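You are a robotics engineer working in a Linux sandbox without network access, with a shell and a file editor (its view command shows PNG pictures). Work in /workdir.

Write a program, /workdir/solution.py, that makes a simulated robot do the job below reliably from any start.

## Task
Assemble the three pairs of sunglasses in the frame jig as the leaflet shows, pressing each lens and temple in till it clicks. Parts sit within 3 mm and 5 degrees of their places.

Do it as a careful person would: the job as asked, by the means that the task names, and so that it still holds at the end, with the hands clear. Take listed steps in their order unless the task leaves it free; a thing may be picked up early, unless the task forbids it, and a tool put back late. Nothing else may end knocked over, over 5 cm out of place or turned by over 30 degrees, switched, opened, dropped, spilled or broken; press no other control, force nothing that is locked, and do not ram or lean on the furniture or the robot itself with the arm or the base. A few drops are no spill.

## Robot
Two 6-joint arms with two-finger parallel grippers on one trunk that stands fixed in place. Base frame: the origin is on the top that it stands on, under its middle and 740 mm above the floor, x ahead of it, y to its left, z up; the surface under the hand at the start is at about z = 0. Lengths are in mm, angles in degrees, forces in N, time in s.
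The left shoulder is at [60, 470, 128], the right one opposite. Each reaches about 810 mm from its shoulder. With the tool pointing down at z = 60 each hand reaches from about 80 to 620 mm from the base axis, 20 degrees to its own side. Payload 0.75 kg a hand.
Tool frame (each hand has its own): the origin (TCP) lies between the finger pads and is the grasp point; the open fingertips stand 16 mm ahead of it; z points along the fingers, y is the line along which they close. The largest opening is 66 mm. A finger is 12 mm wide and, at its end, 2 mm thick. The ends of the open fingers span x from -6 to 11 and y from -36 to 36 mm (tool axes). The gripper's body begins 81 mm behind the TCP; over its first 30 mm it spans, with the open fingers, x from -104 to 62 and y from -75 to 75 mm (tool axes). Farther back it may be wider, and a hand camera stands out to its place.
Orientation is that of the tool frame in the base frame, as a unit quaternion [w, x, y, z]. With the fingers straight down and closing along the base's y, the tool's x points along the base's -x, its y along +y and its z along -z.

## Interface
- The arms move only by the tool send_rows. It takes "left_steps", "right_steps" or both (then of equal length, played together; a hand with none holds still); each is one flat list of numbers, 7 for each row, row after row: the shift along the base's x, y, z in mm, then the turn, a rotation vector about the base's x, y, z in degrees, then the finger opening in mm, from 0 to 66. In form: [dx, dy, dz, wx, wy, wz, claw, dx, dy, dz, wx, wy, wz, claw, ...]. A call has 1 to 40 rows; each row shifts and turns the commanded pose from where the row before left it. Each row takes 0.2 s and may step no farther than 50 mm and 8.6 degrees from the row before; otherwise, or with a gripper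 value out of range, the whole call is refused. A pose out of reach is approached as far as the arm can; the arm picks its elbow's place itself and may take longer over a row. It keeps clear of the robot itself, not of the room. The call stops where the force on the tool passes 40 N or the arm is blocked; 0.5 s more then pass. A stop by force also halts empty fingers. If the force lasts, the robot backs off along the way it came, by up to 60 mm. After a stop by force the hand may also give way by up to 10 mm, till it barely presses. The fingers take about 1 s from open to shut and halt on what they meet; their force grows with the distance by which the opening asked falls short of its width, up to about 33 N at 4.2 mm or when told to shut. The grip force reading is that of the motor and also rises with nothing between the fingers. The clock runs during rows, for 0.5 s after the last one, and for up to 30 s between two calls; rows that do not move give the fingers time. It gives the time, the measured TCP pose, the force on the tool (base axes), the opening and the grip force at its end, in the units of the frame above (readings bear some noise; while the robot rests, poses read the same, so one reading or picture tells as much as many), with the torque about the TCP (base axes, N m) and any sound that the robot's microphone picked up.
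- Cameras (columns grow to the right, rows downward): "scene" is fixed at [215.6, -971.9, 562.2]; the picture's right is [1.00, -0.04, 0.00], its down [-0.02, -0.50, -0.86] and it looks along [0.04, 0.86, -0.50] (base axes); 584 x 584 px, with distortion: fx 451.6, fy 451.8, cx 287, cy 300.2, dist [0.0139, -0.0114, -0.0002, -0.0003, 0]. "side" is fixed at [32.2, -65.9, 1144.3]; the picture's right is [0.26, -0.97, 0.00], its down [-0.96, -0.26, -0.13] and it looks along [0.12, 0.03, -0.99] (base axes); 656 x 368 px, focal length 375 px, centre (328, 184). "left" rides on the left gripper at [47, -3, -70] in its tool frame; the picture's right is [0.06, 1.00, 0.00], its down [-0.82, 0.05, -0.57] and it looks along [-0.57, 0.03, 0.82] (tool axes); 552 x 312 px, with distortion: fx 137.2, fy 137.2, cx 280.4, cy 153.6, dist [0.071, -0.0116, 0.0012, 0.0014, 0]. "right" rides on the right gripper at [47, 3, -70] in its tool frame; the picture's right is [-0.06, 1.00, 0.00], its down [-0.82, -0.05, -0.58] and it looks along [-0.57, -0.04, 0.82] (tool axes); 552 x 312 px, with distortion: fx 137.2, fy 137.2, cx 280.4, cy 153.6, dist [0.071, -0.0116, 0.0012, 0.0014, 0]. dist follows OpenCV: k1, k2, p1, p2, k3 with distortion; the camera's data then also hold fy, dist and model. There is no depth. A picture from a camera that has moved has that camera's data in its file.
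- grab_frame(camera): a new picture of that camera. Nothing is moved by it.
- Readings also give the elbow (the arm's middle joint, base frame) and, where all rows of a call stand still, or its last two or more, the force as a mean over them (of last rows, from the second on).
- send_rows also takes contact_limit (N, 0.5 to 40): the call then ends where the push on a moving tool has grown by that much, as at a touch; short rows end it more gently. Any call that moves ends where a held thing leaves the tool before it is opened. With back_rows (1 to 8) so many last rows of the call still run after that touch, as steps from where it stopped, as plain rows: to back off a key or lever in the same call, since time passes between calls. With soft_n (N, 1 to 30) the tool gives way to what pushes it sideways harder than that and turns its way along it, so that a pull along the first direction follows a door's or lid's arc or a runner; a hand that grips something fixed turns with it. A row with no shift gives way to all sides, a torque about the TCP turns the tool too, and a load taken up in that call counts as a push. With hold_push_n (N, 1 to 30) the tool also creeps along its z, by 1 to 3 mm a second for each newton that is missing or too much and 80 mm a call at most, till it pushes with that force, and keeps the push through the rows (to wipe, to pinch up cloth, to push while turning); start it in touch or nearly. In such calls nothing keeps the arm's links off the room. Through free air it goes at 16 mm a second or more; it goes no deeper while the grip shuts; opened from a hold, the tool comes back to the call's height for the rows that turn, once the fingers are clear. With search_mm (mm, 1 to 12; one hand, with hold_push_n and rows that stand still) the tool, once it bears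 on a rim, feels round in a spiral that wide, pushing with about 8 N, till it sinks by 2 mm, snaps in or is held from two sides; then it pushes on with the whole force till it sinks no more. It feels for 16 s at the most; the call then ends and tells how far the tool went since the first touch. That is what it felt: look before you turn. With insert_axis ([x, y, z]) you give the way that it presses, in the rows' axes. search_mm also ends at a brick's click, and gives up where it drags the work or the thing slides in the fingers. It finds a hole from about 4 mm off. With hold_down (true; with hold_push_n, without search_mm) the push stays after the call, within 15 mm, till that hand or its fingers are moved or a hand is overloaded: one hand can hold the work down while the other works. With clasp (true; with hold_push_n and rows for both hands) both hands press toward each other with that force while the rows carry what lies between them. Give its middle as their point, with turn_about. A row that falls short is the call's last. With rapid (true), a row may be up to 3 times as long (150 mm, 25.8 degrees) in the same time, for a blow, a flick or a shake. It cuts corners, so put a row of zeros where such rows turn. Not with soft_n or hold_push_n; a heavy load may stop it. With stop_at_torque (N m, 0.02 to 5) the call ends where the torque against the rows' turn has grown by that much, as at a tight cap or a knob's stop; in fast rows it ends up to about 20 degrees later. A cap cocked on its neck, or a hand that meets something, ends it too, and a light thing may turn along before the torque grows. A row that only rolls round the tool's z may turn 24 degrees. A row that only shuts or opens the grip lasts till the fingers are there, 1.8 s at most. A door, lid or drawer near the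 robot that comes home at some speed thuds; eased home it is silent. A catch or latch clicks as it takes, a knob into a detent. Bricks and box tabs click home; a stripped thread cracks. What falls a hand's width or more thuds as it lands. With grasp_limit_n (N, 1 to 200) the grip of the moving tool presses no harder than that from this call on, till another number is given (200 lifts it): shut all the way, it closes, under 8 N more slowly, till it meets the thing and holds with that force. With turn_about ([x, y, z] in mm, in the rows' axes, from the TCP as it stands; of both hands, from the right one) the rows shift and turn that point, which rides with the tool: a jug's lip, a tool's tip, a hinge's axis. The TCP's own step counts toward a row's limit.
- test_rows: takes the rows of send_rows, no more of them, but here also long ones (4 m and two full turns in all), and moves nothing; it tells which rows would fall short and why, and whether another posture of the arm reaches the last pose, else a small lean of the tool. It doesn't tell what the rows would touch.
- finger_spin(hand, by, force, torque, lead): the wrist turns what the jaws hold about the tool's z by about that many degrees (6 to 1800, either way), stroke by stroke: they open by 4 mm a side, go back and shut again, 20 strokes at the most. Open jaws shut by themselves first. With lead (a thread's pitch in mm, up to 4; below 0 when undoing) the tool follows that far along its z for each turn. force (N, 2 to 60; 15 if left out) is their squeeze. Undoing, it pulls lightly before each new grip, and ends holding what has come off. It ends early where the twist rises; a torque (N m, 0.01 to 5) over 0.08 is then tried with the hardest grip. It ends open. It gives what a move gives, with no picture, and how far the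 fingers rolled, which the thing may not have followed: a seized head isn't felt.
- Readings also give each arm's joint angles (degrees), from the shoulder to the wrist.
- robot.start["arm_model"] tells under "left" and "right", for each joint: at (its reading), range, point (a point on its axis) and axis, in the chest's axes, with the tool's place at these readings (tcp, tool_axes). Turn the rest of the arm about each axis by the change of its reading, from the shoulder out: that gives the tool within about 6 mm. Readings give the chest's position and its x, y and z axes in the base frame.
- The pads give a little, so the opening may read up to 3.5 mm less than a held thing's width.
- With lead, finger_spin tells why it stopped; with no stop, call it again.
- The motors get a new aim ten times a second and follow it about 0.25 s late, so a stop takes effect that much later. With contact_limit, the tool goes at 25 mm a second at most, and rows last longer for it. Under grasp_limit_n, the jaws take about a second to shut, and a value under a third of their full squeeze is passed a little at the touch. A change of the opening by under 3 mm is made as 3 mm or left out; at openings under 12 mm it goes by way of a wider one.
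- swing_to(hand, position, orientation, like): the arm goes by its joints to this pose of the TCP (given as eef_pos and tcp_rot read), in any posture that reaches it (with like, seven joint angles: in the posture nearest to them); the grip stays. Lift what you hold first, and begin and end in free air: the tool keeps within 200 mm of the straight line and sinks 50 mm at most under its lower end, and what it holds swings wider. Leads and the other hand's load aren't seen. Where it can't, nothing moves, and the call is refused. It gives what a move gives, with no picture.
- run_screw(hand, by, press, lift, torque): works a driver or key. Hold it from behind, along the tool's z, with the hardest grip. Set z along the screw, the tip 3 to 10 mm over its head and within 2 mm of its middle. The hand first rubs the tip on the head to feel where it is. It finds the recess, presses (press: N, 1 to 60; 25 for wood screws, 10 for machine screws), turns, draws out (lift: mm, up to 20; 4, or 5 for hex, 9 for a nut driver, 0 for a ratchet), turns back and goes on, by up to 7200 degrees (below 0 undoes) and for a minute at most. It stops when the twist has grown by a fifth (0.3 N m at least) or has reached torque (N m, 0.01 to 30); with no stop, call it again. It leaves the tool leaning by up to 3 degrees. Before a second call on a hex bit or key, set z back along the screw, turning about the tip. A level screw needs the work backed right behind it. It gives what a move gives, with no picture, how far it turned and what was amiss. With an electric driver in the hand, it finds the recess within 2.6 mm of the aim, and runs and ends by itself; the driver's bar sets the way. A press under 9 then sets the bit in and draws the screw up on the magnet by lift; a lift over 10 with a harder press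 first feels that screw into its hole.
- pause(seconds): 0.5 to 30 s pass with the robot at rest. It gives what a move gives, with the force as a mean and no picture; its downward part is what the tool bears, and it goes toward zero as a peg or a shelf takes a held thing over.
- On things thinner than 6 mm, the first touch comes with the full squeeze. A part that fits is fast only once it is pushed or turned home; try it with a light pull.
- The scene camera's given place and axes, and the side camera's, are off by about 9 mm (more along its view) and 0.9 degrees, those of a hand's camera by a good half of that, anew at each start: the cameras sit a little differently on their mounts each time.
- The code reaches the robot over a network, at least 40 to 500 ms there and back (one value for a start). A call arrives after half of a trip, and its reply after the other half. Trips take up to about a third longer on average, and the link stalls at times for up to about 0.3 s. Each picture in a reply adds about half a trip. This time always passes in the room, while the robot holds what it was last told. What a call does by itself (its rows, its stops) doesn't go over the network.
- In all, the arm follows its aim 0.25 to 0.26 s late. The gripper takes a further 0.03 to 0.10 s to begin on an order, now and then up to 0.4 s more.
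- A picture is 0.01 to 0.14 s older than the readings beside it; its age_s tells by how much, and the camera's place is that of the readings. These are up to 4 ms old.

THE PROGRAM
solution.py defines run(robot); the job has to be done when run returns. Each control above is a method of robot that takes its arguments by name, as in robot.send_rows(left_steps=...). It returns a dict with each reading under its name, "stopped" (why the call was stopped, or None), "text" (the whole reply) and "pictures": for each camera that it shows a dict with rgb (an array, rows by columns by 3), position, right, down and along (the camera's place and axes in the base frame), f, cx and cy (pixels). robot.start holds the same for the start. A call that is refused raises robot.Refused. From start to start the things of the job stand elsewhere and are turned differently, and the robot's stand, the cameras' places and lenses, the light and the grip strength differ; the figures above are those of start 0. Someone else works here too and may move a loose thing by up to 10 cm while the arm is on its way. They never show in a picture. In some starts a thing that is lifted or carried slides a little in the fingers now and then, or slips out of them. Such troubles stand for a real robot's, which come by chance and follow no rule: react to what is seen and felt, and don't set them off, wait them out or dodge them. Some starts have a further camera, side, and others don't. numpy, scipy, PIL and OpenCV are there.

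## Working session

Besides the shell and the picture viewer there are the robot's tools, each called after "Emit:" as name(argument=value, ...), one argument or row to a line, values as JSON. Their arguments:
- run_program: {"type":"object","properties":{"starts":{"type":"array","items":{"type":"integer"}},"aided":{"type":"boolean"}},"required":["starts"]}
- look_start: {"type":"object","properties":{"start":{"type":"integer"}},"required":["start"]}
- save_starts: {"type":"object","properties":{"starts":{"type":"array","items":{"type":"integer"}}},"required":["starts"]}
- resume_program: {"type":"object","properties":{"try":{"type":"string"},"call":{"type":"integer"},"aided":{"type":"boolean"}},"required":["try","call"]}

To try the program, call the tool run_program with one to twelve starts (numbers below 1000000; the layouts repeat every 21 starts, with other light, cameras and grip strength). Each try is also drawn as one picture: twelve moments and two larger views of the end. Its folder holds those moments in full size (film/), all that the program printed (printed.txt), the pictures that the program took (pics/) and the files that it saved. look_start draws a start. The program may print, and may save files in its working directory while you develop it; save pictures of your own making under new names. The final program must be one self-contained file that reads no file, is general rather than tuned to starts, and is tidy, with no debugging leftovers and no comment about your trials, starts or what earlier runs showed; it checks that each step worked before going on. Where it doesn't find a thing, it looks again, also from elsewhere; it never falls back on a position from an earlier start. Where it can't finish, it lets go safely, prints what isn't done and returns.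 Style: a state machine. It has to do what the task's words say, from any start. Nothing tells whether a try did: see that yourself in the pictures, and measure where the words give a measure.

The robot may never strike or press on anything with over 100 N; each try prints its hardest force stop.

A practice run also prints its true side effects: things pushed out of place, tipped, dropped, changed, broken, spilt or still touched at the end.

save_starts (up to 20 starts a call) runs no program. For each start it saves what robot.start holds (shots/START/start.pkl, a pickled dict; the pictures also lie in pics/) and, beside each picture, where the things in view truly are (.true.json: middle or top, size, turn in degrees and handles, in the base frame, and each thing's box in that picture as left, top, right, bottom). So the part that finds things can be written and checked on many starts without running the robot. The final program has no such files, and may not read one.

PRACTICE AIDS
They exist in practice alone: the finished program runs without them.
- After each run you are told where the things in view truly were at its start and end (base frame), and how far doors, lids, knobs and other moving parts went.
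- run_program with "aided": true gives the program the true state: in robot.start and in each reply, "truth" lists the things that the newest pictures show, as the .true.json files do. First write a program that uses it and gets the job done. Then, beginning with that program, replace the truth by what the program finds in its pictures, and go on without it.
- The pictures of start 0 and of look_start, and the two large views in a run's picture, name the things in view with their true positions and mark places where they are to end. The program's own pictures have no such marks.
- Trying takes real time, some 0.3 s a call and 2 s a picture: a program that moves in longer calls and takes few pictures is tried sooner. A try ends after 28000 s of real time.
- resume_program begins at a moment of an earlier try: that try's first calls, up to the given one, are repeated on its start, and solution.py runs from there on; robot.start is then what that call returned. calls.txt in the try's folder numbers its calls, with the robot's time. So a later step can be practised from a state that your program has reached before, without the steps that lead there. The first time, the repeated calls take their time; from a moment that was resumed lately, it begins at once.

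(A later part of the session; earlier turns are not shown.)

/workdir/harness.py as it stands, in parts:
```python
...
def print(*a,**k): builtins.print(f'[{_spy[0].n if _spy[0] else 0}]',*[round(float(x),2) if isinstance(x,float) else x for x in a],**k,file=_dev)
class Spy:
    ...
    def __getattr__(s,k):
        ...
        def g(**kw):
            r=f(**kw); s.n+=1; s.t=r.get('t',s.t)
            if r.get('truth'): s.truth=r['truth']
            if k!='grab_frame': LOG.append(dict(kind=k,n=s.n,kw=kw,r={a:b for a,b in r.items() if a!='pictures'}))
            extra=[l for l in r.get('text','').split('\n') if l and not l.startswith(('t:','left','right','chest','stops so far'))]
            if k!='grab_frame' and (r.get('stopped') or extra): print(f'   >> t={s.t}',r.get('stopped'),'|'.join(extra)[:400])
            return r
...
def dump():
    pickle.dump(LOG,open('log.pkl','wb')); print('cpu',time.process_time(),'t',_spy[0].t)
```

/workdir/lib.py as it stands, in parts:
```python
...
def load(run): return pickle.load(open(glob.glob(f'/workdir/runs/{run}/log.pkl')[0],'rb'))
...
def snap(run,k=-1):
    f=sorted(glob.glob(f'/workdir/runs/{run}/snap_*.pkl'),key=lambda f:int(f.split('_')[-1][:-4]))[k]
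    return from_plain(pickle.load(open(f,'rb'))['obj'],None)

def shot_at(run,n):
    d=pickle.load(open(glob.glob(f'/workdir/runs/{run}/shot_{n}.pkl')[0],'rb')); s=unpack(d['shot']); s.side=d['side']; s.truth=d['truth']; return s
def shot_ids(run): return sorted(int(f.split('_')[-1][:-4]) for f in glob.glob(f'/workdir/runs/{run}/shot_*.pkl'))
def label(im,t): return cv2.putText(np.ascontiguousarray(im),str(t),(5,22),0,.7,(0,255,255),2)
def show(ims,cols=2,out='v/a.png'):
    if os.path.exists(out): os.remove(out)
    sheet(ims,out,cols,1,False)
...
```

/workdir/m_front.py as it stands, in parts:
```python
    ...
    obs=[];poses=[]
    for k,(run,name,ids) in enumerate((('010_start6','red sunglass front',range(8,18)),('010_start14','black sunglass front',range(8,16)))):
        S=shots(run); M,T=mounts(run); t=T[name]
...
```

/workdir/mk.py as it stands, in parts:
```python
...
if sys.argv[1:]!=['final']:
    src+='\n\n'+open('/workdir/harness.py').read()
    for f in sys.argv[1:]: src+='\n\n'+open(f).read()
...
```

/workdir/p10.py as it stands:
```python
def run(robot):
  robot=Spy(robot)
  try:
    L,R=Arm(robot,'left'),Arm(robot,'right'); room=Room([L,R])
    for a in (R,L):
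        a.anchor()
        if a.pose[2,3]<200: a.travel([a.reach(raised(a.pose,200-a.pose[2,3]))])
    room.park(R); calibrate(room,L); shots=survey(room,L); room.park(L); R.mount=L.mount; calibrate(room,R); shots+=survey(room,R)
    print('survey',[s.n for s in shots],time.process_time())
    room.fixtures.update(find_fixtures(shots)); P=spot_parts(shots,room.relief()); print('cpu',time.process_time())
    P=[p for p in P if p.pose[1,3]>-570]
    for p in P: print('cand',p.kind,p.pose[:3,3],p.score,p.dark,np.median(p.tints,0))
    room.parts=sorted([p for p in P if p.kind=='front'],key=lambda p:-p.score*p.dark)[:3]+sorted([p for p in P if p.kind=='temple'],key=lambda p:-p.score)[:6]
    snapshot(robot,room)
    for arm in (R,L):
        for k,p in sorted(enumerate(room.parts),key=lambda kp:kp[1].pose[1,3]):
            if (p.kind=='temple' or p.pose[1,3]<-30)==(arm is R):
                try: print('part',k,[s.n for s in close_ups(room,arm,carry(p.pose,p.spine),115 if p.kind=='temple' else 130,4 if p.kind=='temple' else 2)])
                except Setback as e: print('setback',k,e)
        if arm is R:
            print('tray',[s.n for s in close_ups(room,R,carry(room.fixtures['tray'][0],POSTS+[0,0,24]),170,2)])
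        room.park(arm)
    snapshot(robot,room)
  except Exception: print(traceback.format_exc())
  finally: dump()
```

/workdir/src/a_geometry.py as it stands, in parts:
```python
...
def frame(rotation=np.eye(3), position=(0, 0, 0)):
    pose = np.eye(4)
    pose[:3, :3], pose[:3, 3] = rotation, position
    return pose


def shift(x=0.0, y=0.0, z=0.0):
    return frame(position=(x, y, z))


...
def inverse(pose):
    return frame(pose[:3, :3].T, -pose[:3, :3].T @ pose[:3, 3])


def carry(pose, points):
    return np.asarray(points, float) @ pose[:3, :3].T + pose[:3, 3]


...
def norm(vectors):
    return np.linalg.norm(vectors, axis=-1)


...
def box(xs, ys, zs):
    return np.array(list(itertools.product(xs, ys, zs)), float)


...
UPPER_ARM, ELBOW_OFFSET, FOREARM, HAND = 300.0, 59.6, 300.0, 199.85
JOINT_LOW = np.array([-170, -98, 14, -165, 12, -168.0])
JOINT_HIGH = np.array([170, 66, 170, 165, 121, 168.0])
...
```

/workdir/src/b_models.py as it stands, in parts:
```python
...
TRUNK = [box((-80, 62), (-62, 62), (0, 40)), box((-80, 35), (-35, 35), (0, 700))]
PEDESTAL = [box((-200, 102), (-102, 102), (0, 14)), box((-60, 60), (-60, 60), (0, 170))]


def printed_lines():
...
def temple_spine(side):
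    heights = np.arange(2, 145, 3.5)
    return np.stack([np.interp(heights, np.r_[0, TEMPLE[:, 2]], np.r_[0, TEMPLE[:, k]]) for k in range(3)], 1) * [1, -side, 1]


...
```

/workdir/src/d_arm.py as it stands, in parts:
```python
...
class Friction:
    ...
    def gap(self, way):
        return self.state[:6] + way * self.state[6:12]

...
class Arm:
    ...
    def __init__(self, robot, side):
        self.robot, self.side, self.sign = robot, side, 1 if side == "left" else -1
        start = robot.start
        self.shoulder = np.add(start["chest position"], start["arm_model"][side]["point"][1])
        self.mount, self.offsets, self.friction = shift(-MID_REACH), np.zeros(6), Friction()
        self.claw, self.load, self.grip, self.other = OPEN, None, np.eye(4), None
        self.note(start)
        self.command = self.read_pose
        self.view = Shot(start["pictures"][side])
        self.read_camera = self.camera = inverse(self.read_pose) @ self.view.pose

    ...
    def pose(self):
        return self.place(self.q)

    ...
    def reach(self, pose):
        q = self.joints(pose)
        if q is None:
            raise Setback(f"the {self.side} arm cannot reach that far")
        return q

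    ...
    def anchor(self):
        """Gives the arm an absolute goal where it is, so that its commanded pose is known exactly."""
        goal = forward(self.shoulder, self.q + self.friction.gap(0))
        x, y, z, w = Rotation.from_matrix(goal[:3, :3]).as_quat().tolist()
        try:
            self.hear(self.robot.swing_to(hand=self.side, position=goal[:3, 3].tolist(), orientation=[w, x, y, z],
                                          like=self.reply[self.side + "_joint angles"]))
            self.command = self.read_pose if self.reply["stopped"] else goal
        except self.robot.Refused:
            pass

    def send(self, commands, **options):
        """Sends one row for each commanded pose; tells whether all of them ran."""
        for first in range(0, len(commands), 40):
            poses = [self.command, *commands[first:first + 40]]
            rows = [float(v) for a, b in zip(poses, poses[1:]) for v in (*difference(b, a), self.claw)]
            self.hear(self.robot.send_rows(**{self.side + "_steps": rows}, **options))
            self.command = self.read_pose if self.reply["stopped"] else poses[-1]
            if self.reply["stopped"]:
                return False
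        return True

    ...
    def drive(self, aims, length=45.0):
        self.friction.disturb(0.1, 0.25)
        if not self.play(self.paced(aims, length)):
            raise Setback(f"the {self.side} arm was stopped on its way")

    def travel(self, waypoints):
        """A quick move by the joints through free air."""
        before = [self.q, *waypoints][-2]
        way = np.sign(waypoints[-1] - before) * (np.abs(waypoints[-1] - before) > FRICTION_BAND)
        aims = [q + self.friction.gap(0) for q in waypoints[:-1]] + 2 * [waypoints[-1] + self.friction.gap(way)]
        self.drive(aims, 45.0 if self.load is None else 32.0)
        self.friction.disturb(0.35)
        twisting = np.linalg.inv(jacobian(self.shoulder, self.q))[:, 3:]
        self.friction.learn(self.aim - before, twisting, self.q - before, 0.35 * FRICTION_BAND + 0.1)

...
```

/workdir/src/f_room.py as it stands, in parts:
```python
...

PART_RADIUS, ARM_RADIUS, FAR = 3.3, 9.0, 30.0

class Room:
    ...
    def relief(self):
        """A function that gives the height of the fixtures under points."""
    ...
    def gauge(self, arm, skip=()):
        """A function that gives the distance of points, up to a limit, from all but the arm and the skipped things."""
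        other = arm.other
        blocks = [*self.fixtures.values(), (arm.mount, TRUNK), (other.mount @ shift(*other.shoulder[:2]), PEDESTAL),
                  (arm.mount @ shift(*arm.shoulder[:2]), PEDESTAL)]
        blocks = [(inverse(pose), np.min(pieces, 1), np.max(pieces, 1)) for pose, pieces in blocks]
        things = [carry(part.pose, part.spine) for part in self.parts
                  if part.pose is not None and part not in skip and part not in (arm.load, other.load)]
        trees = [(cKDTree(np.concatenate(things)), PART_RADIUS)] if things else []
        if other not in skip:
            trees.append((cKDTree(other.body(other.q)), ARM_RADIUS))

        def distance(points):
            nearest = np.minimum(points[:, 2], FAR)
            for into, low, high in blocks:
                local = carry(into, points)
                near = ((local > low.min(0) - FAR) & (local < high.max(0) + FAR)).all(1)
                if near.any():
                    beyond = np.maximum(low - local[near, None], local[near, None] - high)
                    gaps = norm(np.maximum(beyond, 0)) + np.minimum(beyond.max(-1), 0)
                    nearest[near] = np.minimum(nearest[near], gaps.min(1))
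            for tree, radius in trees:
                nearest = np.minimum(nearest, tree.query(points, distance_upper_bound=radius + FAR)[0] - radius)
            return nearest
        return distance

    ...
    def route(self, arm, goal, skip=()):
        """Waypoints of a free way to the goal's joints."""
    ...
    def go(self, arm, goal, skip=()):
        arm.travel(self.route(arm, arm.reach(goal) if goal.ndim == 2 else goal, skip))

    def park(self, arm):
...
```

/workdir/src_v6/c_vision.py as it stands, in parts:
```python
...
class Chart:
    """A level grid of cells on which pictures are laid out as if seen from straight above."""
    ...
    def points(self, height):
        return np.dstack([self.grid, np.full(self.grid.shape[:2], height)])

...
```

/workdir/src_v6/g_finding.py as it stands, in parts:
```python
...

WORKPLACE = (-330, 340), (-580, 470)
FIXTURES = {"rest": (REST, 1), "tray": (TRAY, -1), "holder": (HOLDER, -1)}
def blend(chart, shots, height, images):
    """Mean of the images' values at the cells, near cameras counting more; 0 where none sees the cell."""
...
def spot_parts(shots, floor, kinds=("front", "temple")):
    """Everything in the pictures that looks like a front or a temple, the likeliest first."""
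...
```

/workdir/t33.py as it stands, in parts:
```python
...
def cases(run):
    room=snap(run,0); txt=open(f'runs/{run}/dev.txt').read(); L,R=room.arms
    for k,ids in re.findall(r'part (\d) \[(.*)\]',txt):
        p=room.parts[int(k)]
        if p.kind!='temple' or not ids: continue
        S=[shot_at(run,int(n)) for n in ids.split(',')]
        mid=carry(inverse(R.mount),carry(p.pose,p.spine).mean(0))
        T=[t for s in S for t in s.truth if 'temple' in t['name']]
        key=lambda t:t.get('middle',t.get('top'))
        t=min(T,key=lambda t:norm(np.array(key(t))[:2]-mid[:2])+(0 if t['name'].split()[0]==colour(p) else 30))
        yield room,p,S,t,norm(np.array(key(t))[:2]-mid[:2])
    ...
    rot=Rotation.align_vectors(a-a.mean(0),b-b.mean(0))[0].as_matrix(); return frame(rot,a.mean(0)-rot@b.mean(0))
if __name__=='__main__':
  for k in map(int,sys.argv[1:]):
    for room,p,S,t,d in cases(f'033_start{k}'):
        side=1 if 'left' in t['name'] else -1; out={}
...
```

```bash
cd /workdir; sed -i "s/key=lambda t:t.get('middle',t.get('top'))/key=lambda t:t['centre']/" t33.py; (python t33.py 0 1 2 3 4 > /tmp/a.txt &  python t33.py 5 6 7 8 9 10 > /tmp/b.txt; wait); cat /tmp/a.txt /tmp/b.txt
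```

```text
0 red left-han brown 114 4 face -1 true 0.187 other 0.209 diff -0.021 737 z [6.25 3.2  1.04 0.71 2.36] roll 2.3
0 red left-han red 18 4 face -1 true 0.848 other 0.752 diff 0.095 731 z [5.69 3.91 3.02 3.4  3.14] roll 9.0
0 red right-ha red 7 4 face 1 true 0.856 other 0.734 diff 0.122 816 z [5.85 4.13 3.32 3.84 4.06] roll 8.1
0 brown left-h brown 22 4 face -1 true 0.847 other 0.765 diff 0.082 729 z [6.55 4.68 3.71 3.98 3.55] roll 9.2
0 black left-h black 19 4 face -1 true 0.813 other 0.718 diff 0.095 729 z [4.97 3.2  2.32 2.75 2.69] roll 8.6
0 brown right- brown 6 4 face -1 true 0.803 other 0.597 diff 0.206 765 z [3.17 3.97 3.86 2.51 1.85] roll -9.1
1 black right- black 242 4 face -1 true 0.300 other 0.333 diff -0.033 635 z [ 2.32  2.98  2.84  3.06 11.06] roll -27.4
1 brown left-h brown 13 4 face -1 true 0.864 other 0.884 diff -0.020 400 z [2.7  1.81 1.81 2.9  2.59] roll 10.9
2 black left-h black 10 4 face 1 true 0.766 other 0.674 diff 0.092 615 z [2.61 3.27 3.03 1.6  1.12] roll -9.8
2 black right- black 13 4 face -1 true 0.822 other 0.723 diff 0.098 665 z [1.38 2.32 2.36 1.18 0.78] roll -9.4
2 red left-han red 14 4 face -1 true 0.873 other 0.785 diff 0.087 672 z [3.96 2.27 1.48 1.8  0.79] roll 10.7
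2 brown right- brown 15 4 face -1 true 0.879 other 0.698 diff 0.182 635 z [3.2  3.88 3.65 2.21 1.65] roll -9.6
2 brown right- black 360 1 face 1 true 0.692 other 0.640 diff 0.052 142 z [20.62 23.64 27.56 32.46 35.51] roll 12.1
3 black right- black 18 4 face 1 true 0.704 other 0.717 diff -0.014 598 z [11.1   7.75  5.27  6.01 15.73] roll -15.9
3 black right- black 17 4 face -1 true 0.684 other 0.573 diff 0.111 590 z [5.06 5.6  5.24 3.76 3.52] roll -10.5
3 red right-ha red 14 4 face -1 true 0.928 other 0.791 diff 0.138 593 z [5.83 6.65 6.57 5.31 5.09] roll -10.0
3 black left-h black 9 4 face -1 true 0.798 other 0.687 diff 0.111 612 z [4.22 2.79 2.26 3.03 3.28] roll 8.6
3 red left-han red 16 4 face -1 true 0.877 other 0.798 diff 0.080 588 z [6.76 5.04 4.22 4.78 5.29] roll 7.5
3 brown left-h brown 16 4 face -1 true 0.796 other 0.692 diff 0.104 622 z [7.99 6.27 5.45 5.85 5.48] roll 9.3
4 black right- black 156 4 face -1 true 0.197 other 0.184 diff 0.012 685 z [-5.4  -3.99 -3.48 -4.12 -3.62] roll -10.2
4 black right- brown 109 4 face -1 true 0.234 other 0.261 diff -0.027 687 z [ 4.39  4.57  4.18  6.15 23.79] roll -51.0
4 brown right- brown 22 4 face -1 true 0.896 other 0.728 diff 0.168 737 z [2.21 2.98 2.87 1.63 1.69] roll -10.7
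4 red left-han red 18 4 face -1 true 0.843 other 0.749 diff 0.094 712 z [4.85 2.92 1.89 2.13 1.72] roll 9.0
4 red right-ha red 6 4 face -1 true 0.777 other 0.695 diff 0.083 492 z [-0.14  1.39  2.03  1.35  1.06] roll -8.4
5 brown right- brown 10 4 face -1 true 0.735 other 0.618 diff 0.117 705 z [2.99 3.63 3.38 2.   1.89] roll -10.6
5 red right-ha red 11 4 face -1 true 0.855 other 0.723 diff 0.132 691 z [7.8  6.89 5.09 2.45 2.42] roll -14.0
5 black right- black 15 4 face -1 true 0.794 other 0.705 diff 0.089 626 z [2.68 3.4  3.22 1.89 1.71] roll -10.3
5 red left-han red 10 4 face -1 true 0.905 other 0.826 diff 0.079 647 z [4.18 2.77 2.26 2.89 2.32] roll 10.4
5 black left-h black 15 4 face -1 true 0.777 other 0.692 diff 0.085 670 z [4.92 3.19 2.36 2.8  2.6 ] roll 9.0
5 brown left-h brown 10 4 face -1 true 0.863 other 0.749 diff 0.114 669 z [4.69 3.   2.21 2.67 2.47] roll 9.0
6 black right- black 129 4 face -1 true 0.176 other 0.174 diff 0.002 644 z [ 2.23  4.17  5.2   3.68 -3.43] roll 6.9
6 brown left-h brown 34 4 face -1 true 0.495 other 0.523 diff -0.029 642 z [4.66 3.35 2.93 3.77 3.93] roll 9.1
6 black right- black 18 4 face -1 true 0.835 other 0.658 diff 0.176 616 z [2.39 3.14 3.   1.62 1.04] roll -9.4
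6 red right-ha red 11 4 face -1 true 0.861 other 0.785 diff 0.076 591 z [6.78 6.46 5.26 3.02 2.52] roll -11.8
6 red left-han red 12 4 face -1 true 0.791 other 0.780 diff 0.011 640 z [4.71 2.96 2.11 2.77 3.94] roll 6.1
7 red left-han red 9 4 face -1 true 0.916 other 0.859 diff 0.057 649 z [3.85 2.23 1.51 2.   1.65] roll 9.5
7 black right- black 10 4 face -1 true 0.780 other 0.697 diff 0.083 661 z [2.47 3.11 2.86 1.47 1.34] roll -10.5
7 red right-ha red 8 4 face -1 true 0.904 other 0.727 diff 0.177 626 z [2.17 3.12 3.18 2.04 1.9 ] roll -9.9
7 brown right- brown 11 4 face -1 true 0.597 other 0.544 diff 0.053 657 z [0.04 1.72 2.51 2.4  4.56] roll -13.1
7 black left-h black 44 4 face 1 true 0.520 other 0.519 diff 0.001 521 z [-4.68 -0.71  2.35  3.44  1.77] roll -0.4
7 brown left-h brown 14 4 face -1 true 0.841 other 0.625 diff 0.215 630 z [ 1.97  2.27  3.47  6.85 13.86] roll -1.8
8 brown left-h brown 5 4 face -1 true 0.860 other 0.738 diff 0.121 642 z [4.06 2.38 1.61 2.19 2.54] roll 7.9
8 black left-h black 22 4 face -1 true 0.767 other 0.693 diff 0.074 562 z [0.37 0.4  1.33 3.85 7.19] roll 5.3
8 red right-ha red 21 4 face -1 true 0.838 other 0.785 diff 0.053 582 z [0.86 3.85 5.93 5.68 0.9 ] roll 4.1
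8 black right- black 21 4 face -1 true 0.832 other 0.733 diff 0.099 623 z [2.4  3.22 3.15 1.97 2.18] roll -10.9
8 red left-han red 14 4 face -1 true 0.902 other 0.839 diff 0.063 640 z [4.9  3.07 2.14 2.41 1.78] roll 9.6
8 brown right- brown 13 4 face 1 true 0.827 other 0.675 diff 0.152 642 z [38.63 36.78 35.83 36.2  36.25] roll 8.2
9 red left-han red 17 4 face -1 true 0.915 other 0.868 diff 0.048 632 z [4.04 2.45 1.75 2.28 1.98] roll 9.4
9 black left-h black 17 4 face -1 true 0.834 other 0.646 diff 0.188 663 z [3.57 1.77 0.87 1.23 0.94] roll 9.0
9 red right-ha red 10 4 face -1 true 0.892 other 0.802 diff 0.090 644 z [1.76 2.91 3.16 2.16 1.89] roll -9.2
9 brown right- brown 20 4 face -1 true 0.844 other 0.648 diff 0.197 615 z [2.89 3.94 4.1  2.98 2.47] roll -8.9
9 brown left-h brown 23 4 face -1 true 0.842 other 0.692 diff 0.150 647 z [4.45 2.8  2.05 2.58 2.54] roll 8.8
9 black right- black 1 4 face -1 true 0.716 other 0.588 diff 0.129 601 z [2.59 3.14 2.79 1.27 0.79] roll -10.0
10 red left-han red 6 4 face -1 true 0.867 other 0.735 diff 0.132 665 z [4.22 2.56 1.8  2.22 1.67] roll 9.8
10 brown right- brown 6 4 face -1 true 0.940 other 0.800 diff 0.139 645 z [1.91 2.83 2.85 1.66 1.33] roll -9.5
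10 red right-ha red 16 4 face 1 true 0.852 other 0.818 diff 0.034 559 z [3.7  2.11 1.42 1.92 1.44] roll 9.8
10 black right- black 9 4 face -1 true 0.798 other 0.688 diff 0.110 675 z [2.3  3.19 3.18 1.99 1.81] roll -9.9
10 black left-h black 11 4 face -1 true 0.817 other 0.746 diff 0.071 622 z [4.57 2.91 2.14 2.59 2.22] roll 9.5
10 brown left-h brown 16 4 face 1 true 0.614 other 0.531 diff 0.083 649 z [16.76 13.01  8.41  3.49  3.43] roll -19.7
```

```bash
cd /workdir; cat > t34.py <<'E'
from lib import *
import re,sys,json
def truth(run):
    T={}
    for n in shot_ids(run):
        if n<=64:
            for t in shot_at(run,n).truth: T[t['name']]=t
    return T
def bbox_centre(p):
    C=np.concatenate(p.model.pieces); return carry(p.pose,(C.min(0)+C.max(0))/2)
def survey_shots(run):
    ids=re.search(r'survey \[(.*)\]',open(f'runs/{run}/dev.txt').read())[1]; return [shot_at(run,int(n)) for n in ids.split(',')]
def report(k,room,P,T):
    R=room.arms[1]; used=set(); out=[]
    for p in P:
        c=carry(inverse(R.mount),bbox_centre(p)); same=[t for t in T.values() if ('temple' if p.kind=='temple' else 'sunglass front') in t['name']]
        t=min(same,key=lambda t:norm(t['centre'][:2]-c[:2])); d=norm(t['centre'][:2]-c[:2]); hit=d<25 and t['name'] not in used
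        if hit: used.add(t['name'])
        out.append(f"{p.kind[0]}{'+' if hit else '-'}{p.score:.2f}/{p.dark:.2f}"+(f"({d:.0f})" if hit and d>12 else '' if hit else f"@{p.pose[0,3]:.0f},{p.pose[1,3]:.0f}"))
    print(k,' '.join(out),'MISSING',[(n[:12],carry(R.mount,t['centre']).round()) for n,t in T.items() if ('temple' in n or 'sunglass front' in n) and n not in used])
if __name__=='__main__':
  for k in sys.argv[1:]:
    run=k if '_' in k else f'033_start{k}'; room=snap(run,0); S=survey_shots(run); t0=time.process_time()
    P=spot_parts(S,room.relief()); report(k,room,P,truth(run))
    pickle.dump([(p.kind,p.pose,p.score,p.dark,p.tints) for p in P],open(f'/tmp/cand_{k}.pkl','wb'))
E
(python t34.py 0 1 2 3 4 > /tmp/a.txt &  python t34.py 5 6 7 8 9 10 > /tmp/b.txt; wait); cat /tmp/a.txt /tmp/b.txt
```

```text
0 t+0.95/0.89 f+0.93/0.85 t+0.92/0.78 t+0.90/0.79 f+0.89/0.75 f+0.91/0.71(13) t+0.87/0.73 t+0.93/0.57 t+0.87/0.56 t-0.99/0.36@72,-557 t-0.42/0.51@-26,-31 t-0.49/0.40@10,-580 t-0.44/0.41@-114,-581 f-0.42/0.43@25,8 f-0.27/0.38@191,-398 f-0.40/0.23@170,460 f-0.37/0.18@-45,-555 f-0.22/0.29@142,-390 MISSING [('temple holde', array([  24., -349.,   19.]))]
1 t+0.94/0.87 f+0.88/0.74 f+0.85/0.76 t+0.81/0.80 t+0.78/0.71 f+0.81/0.67 t+0.78/0.60 t+0.80/0.53 t+0.60/0.65(22) t-0.66/0.38@81,-552 t-0.48/0.42@11,-566 t-0.48/0.41@-116,-573 t-0.48/0.38@44,-460 MISSING [('temple holde', array([  17., -343.,   17.]))]
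2 t+0.95/0.92 f+0.93/0.81 t+0.90/0.81 f+0.92/0.76 t+0.92/0.74 f+0.86/0.75 t+0.87/0.65 t+0.78/0.68 t-0.80/0.60@-138,262 t+0.85/0.49 t-0.62/0.57@4,312 t-0.65/0.48@-93,283 f-0.65/0.47@-47,-593 t-0.50/0.40@-118,-580 f-0.41/0.45@76,271 f-0.29/0.34@240,-358 MISSING [('temple holde', array([  24., -342.,   17.]))]
3 t+0.93/0.97 t+0.80/0.91 t+0.76/0.94 f+0.86/0.79 t+0.84/0.72 f+0.83/0.68 f+0.73/0.62 t+0.72/0.54 t+0.69/0.53 t-0.64/0.41@-148,256 t-0.51/0.42@11,-569 t-0.58/0.35@81,275 t-0.35/0.55@216,-500 t-0.45/0.37@-118,-576 t-0.35/0.47@147,-417 f-0.28/0.52@191,-337 f-0.33/0.44@228,-318 t-0.48/0.22@88,430 MISSING [('temple holde', array([  27., -346.,   17.]))]
4 t+0.97/0.98 f+0.93/0.86(16) t+0.91/0.87 t+0.94/0.84 t+0.91/0.87 f+0.84/0.68(19) f+0.83/0.66(20) t+0.81/0.66(15) t-0.97/0.46@-23,-542 t+0.86/0.50 t-0.86/0.43@178,-561 t-0.71/0.48@-178,188 t-0.49/0.43@10,-558 f-0.58/0.36@-55,-584 t-0.39/0.51@-252,-112 f-0.37/0.46@-146,-327 f-0.34/0.49@-218,-317 f-0.31/0.27@-278,280 MISSING [('temple holde', array([  73., -360.,   17.]))]
5 t+0.94/0.98 t+0.96/0.94 t+0.96/0.85 t+0.96/0.81 f+0.85/0.79 t+0.85/0.78 f+0.91/0.65 f+0.92/0.63 t+0.93/0.57 t-0.73/0.48@23,269 f-0.51/0.57@-245,-294 t-0.66/0.39@63,-549 t-0.48/0.42@10,-562 f-0.59/0.34@-53,-591 t-0.47/0.41@-115,-564 f-0.39/0.40@-105,65 f-0.32/0.39@-257,-287 t-0.39/0.22@65,-543 MISSING [('temple holde', array([  15., -343.,   17.]))]
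6 t+0.92/0.94(13) f+0.95/0.86(13) t+0.88/0.83 f+0.89/0.80(15) t+0.91/0.75 t-0.75/0.83@-79,-478 f+0.80/0.55(17) t+0.78/0.46 t-0.67/0.48@118,266 f-0.67/0.47@-56,-590 t-0.55/0.51@-9,-529 f-0.44/0.56@152,-272 t-0.71/0.35@150,-556 t-0.49/0.50@64,25 t-0.50/0.45@-113,-581 t-0.48/0.45@118,-397 f-0.37/0.46@184,-258 f-0.34/0.40@-147,216 MISSING [('brown left-h', array([ -76., -431.,    5.])), ('brown right-', array([ 159., -278.,    2.])), ('temple holde', array([  15., -334.,   17.]))]
7 t+0.96/0.89 t+0.91/0.93 f+0.96/0.87 t+0.91/0.81 t+0.93/0.78 f+0.84/0.69 t+0.87/0.65 f+0.77/0.64 t-0.71/0.57@124,-174 t-0.63/0.63@172,-384 f-0.65/0.40@-51,-587 t-0.55/0.39@-121,-583 t-0.53/0.29@117,418 f-0.39/0.36@178,-344 t-0.63/0.21@67,-551 f-0.62/0.20@85,446 f-0.28/0.40@-130,-432 f-0.28/0.40@-227,-243 t-0.42/0.26@36,-539 f-0.45/0.23@181,451 f-0.56/0.18@157,447 MISSING [('black left-h', array([ 163., -281.,    4.])), ('temple holde', array([  23., -343.,   17.]))]
8 t+0.95/0.95 f+0.93/0.72 t+0.90/0.73 t+0.89/0.72 t+0.86/0.73 t+0.86/0.72 f+0.69/0.74(14) f+0.72/0.68(14) t+0.77/0.57(12) t-0.49/0.38@100,-424 f-0.37/0.38@29,-378 f-0.34/0.37@72,190 t-0.38/0.25@61,-551 MISSING [('brown right-', array([   5., -320.,   37.]))]
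9 t+0.98/0.90 t+0.92/0.95 f+0.96/0.90(12) t+0.98/0.82 t+0.93/0.85 t+0.95/0.79 f+0.86/0.70(17) f+0.88/0.65(17) t+0.92/0.59 t-0.70/0.59@-49,275 t-0.86/0.44@125,-553 t-0.67/0.49@-95,278 t-0.49/0.37@-107,-567 f-0.32/0.42@-163,-303 f-0.40/0.29@-58,-566 MISSING [('temple holde', array([  13., -337.,   17.]))]
10 t+0.98/0.92 f+0.97/0.90 t+0.89/0.83 t+0.92/0.75 t+0.82/0.78 t+0.89/0.65 f+0.87/0.65 f+0.86/0.62 t-0.74/0.52@37,265 t+0.79/0.47 f-0.61/0.36@-56,-596 t-0.72/0.29@152,-558 t-0.52/0.39@5,-566 f-0.43/0.37@-163,269 f-0.44/0.35@-58,284 f-0.35/0.39@12,-56 f-0.40/0.32@-48,-436 t-0.42/0.30@11,-550 f-0.30/0.36@-58,-370 MISSING [('temple holde', array([  50., -334.,   17.]))]
```

```bash
cd /workdir; cat > t35.py <<'E'
from t34 import *
def mosaic(S,xs=(-330,340),ys=(-600,120),res=.7,h=3):
    ch=Chart(xs,ys,res); im=np.dstack([blend(ch,S,h,[s.rgb[...,c].copy() for s in S]) for c in (2,1,0)])
    return np.ascontiguousarray((255*(np.clip(im,0,255)/255)**.75).astype(np.uint8)[::-1,::-1]),lambda P:np.c_[(ys[1]-P[:,1])/res,(xs[1]-P[:,0])/res]
if __name__=='__main__':
  ims=[]
  for k in sys.argv[1:]:
    run=k if '_' in k else f'033_start{k}'; im,px=mosaic(survey_shots(run),res=1.1)
    for j,(kind,pose,sc,dk,ti) in enumerate(pickle.load(open(f'/tmp/cand_{k}.pkl','rb'))):
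        if kind=='temple':
            u=px(carry(pose,temple_spine(-1)))
            for a in u[::3]: cv2.circle(im,(int(a[0]),int(a[1])),1,(0,255,255) if sc*dk>.38 else (255,0,255),-1)
            cv2.putText(im,f'{sc*dk:.2f}',(int(u[0,0]),int(u[0,1])),0,.4,(255,255,255),1)
    ims.append(label(im,k))
  show(ims,3)
E
python t35.py 6 7 8
```

```text
(no output)
```

View /workdir/v/a.png

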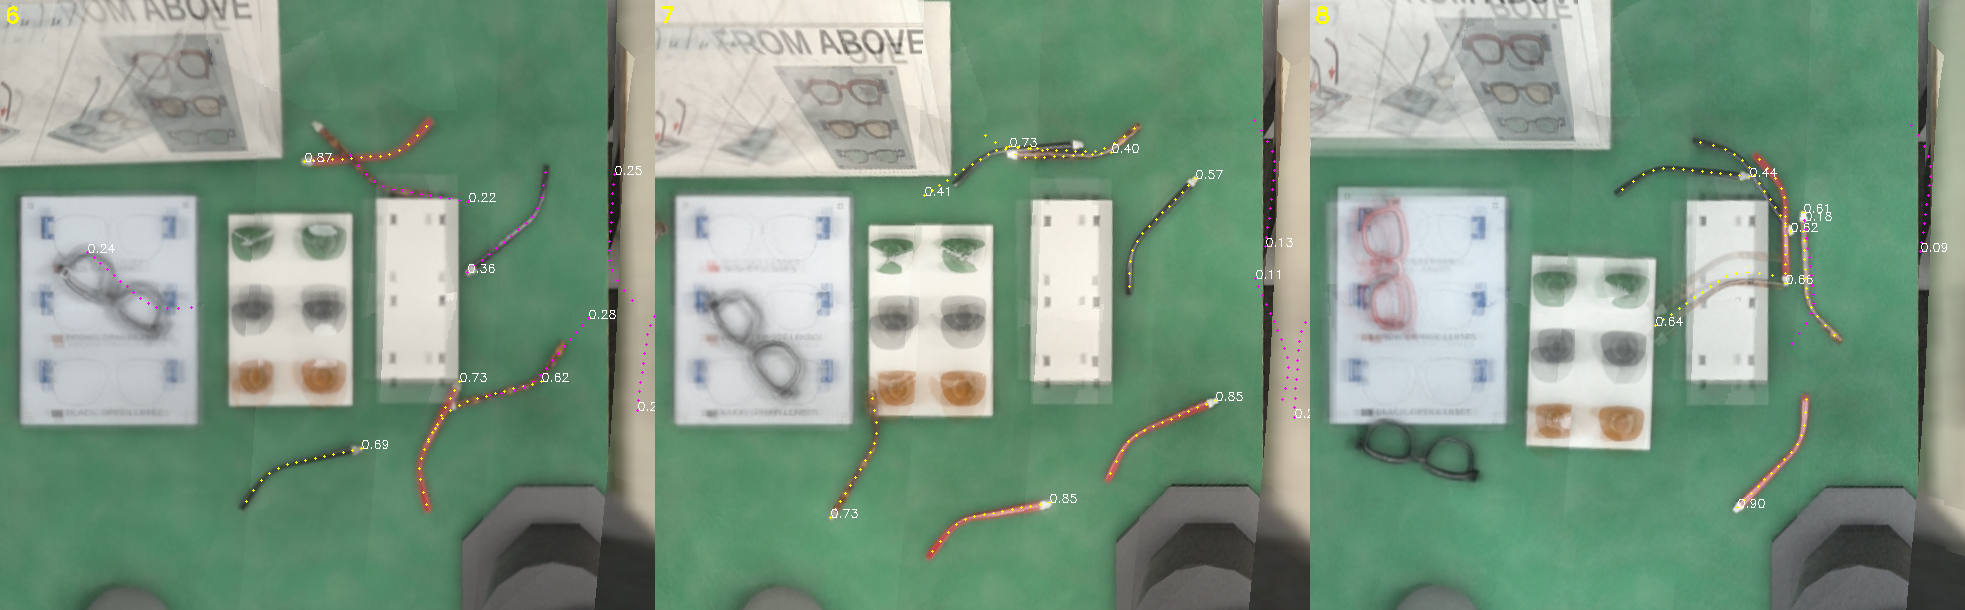

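```bash
cd /workdir; cat > t36.py <<'E'
from lib import *
import sys
for run in sys.argv[1:]:
  for d in sorted(glob.glob(f'runs/{run}')):
    run=d[5:]; T={}
    try: ids=shot_ids(run)
    except: continue
    for n in ids:
        s=shot_at(run,n)
        for t in s.truth or []:
            o=T.get(t['name'])
            if o and norm(np.subtract(t['centre'],o[1]['centre']))>8: print(run,t['name'],'between',o[0],n,o[1]['centre'],o[1].get('yaw'),o[1].get('tilt'),'->',t['centre'],t.get('yaw'),t.get('tilt'))
            T[t['name']]=(n,t)
E
python t36.py '033_*'; python - <<'E'
from lib import *
for n in shot_ids('033_start10'):
    if 0<n<64: s=shot_at('033_start10',n); print(n,s.side,s.tool[:3,3].round(),[t['centre'] for t in s.truth if t['name'].startswith('black sung')],end=' | ')
E
```

```text
033_start0 acrylic mirror between 68 70 [305.0, -638.0, 75.0] 0.0 3 -> [310.0, -650.0, 76.0] -7.0 3
033_start0 mirror holder between 66 72 [305.0, -635.0, 12.0] 0.0 0 -> [308.0, -655.0, 12.0] 0.0 0
033_start10 black sunglass front between 11 13 [283.0, 62.0, 22.0] -21.0 9 -> [329.0, 10.0, 18.0] -14.0 0
033_start4 acrylic mirror between 78 80 [305.0, -638.0, 75.0] 0.0 3 -> [262.0, -631.0, 75.0] 0.0 3
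033_start4 red right-hand plug-in temple between 111 115 [192.0, -365.0, 3.0] 150.0 88 -> [194.0, -348.0, 3.0] 150.0 88
033_start6 temple holder between 96 99 [375.0, -322.0, 17.0] -90.0 0 -> [383.0, -318.0, 17.0] -93.0 0
5 left [-61.  -1. 215.] [[283.0, 62.0, 22.0]] | 7 left [-20.  34. 254.] [[283.0, 62.0, 22.0]] | 9 left [  7.  18. 155.] [[283.0, 62.0, 22.0]] | 11 left [-19.  75. 107.] [[283.0, 62.0, 22.0]] | 13 left [-17.  37. 133.] [[329.0, 10.0, 18.0]] | 15 left [-42.  13. 139.] [[329.0, 10.0, 18.0]] | 17 left [-18.  50. 129.] [[329.0, 10.0, 18.0]] | 19 left [-17. -10. 114.] [[329.0, 10.0, 18.0]] | 21 left [-109.   20.  209.] [[329.0, 10.0, 18.0]] | 23 left [111.  94. 207.] [[329.0, 10.0, 18.0]] | 25 left [109. 163. 216.] [[329.0, 10.0, 18.0]] | 27 left [-107.  162.  215.] [[329.0, 10.0, 18.0]] | 29 left [-111.  303.  213.] [[329.0, 10.0, 18.0]] | 31 left [110. 302. 204.] [[329.0, 10.0, 18.0]] | 34 right [ -76. -447.  258.] [[329.0, 10.0, 18.0]] | 36 right [-19. -31. 252.] [[329.0, 10.0, 18.0]] | 38 right [  7. -19. 141.] [[329.0, 10.0, 18.0]] | 40 right [-20. -75. 105.] [[329.0, 10.0, 18.0]] | 42 right [-18. -38. 137.] [[329.0, 10.0, 18.0]] | 44 right [-41. -13. 141.] [[329.0, 10.0, 18.0]] | 46 right [-19. -50. 126.] [[329.0, 10.0, 18.0]] | 48 right [-16.  10. 118.] [[329.0, 10.0, 18.0]] | 50 right [-111.  -59.  210.] [[329.0, 10.0, 18.0]] | 52 right [ 109. -101.  210.] [[329.0, 10.0, 18.0]] | 54 right [ 111. -190.  208.] [[329.0, 10.0, 18.0]] | 56 right [-108. -191.  214.] [[329.0, 10.0, 18.0]] | 58 right [-109. -322.  215.] [[329.0, 10.0, 18.0]] | 60 right [ 111. -321.  206.] [[329.0, 10.0, 18.0]] | 62 right [ 110. -451.  207.] [[329.0, 10.0, 18.0]] | 
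```

```bash
cd /workdir; cp -r src src_v7
python - <<'E'
import re
def sub(f,a,b,n=1):
    s=open(f).read(); assert s.count(a)>=1,(f,a); open(f,'w').write(s.replace(a,b) if n==0 else s.replace(a,b,n))
sub('src/a_geometry.py','JOINT_LOW = np.array([-170, -98, 14,','JOINT_LOW = np.array([-170, -98, 34,')
sub('src/b_models.py','PEDESTAL = [box((-200, 102), (-102, 102), (0, 14)), box((-60, 60), (-60, 60), (0, 170))]\n',
'''PEDESTAL = [box((-200, 102), (-102, 102), (0, 14)), box((-60, 60), (-60, 60), (0, 170))]
NEIGHBOURS = [box((-250, 900), (-900, -605), (0, 250)), box((-150, 900), (470, 900), (0, 170)), box((430, 900), (-900, 900), (0, 900))]
''')
sub('src/f_room.py','PART_RADIUS, ARM_RADIUS, FAR = 3.3, 9.0, 30.0','PART_RADIUS, ARM_RADIUS, SHOULDER_RADIUS, FAR = 3.3, 9.0, 118.0, 30.0')
sub('src/f_room.py','(arm.mount @ shift(*arm.shoulder[:2]), PEDESTAL)]','(arm.mount @ shift(*arm.shoulder[:2]), PEDESTAL), (np.eye(4), NEIGHBOURS)]')
sub('src/f_room.py','            nearest = np.minimum(points[:, 2], FAR)\n','            nearest = np.minimum(np.minimum(points[:, 2], FAR), norm(points - shoulder) - SHOULDER_RADIUS)\n')
sub('src/f_room.py','        other = arm.other\n        blocks','        other, shoulder = arm.other, carry(arm.mount, arm.shoulder)\n        blocks')
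sub('src/f_room.py','''        arm.travel(self.route(arm, arm.reach(goal) if goal.ndim == 2 else goal, skip))
''','''        if arm.adrift:
            arm.anchor()
        arm.travel(self.route(arm, arm.reach(goal) if goal.ndim == 2 else goal, skip))
''')
sub('src/d_arm.py','self.command = self.read_pose\n        self.view','self.command, self.adrift = self.read_pose, True\n        self.view')
sub('src/d_arm.py','''            self.command = self.read_pose if self.reply["stopped"] else goal
''','''            self.command, self.adrift = self.read_pose if self.reply["stopped"] else goal, False
''')
sub('src/d_arm.py','''            self.command = self.read_pose if self.reply["stopped"] else poses[-1]
            if self.reply["stopped"]:
                return False
''','''            if self.reply["stopped"] or "out of reach" in self.reply["text"]:
                self.command, self.adrift = self.read_pose, True
                return False
            self.command = poses[-1]
''')
sub('src/d_arm.py','''        aims = [q + self.friction.gap(0) for q in waypoints[:-1]] + 2 * [waypoints[-1] + self.friction.gap(way)]
        self.drive(aims, 45.0''','''        aims = [q + self.friction.gap(0) for q in waypoints[:-1]] + [waypoints[-1] + self.friction.gap(way)]
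        self.drive(np.repeat(aims, 2, axis=0), 45.0''')
sub('src/g_finding.py','WORKPLACE = (-330, 340), (-580, 470)','WORKPLACE = (-330, 340), (-540, 470)')
sub('harness.py',"""if l and not l.startswith(('t:','left','right','chest','stops so far'))]""","""if l and not l.startswith(('t:','left_','right_','chest','stops so far','left joints','right joints'))]""")
sub('harness.py',"""print(f'   >> t={s.t}',r.get('stopped'),'|'.join(extra)[:400])""","""print(f'   >> t={s.t}','|'.join(extra)[:170])""")
sub('p10.py',"""key=lambda p:-p.score)[:6]""","""key=lambda p:-p.score*p.dark)[:6]""")
E
python mk.py p_common.py p10.py
```

```text
(no output)
```

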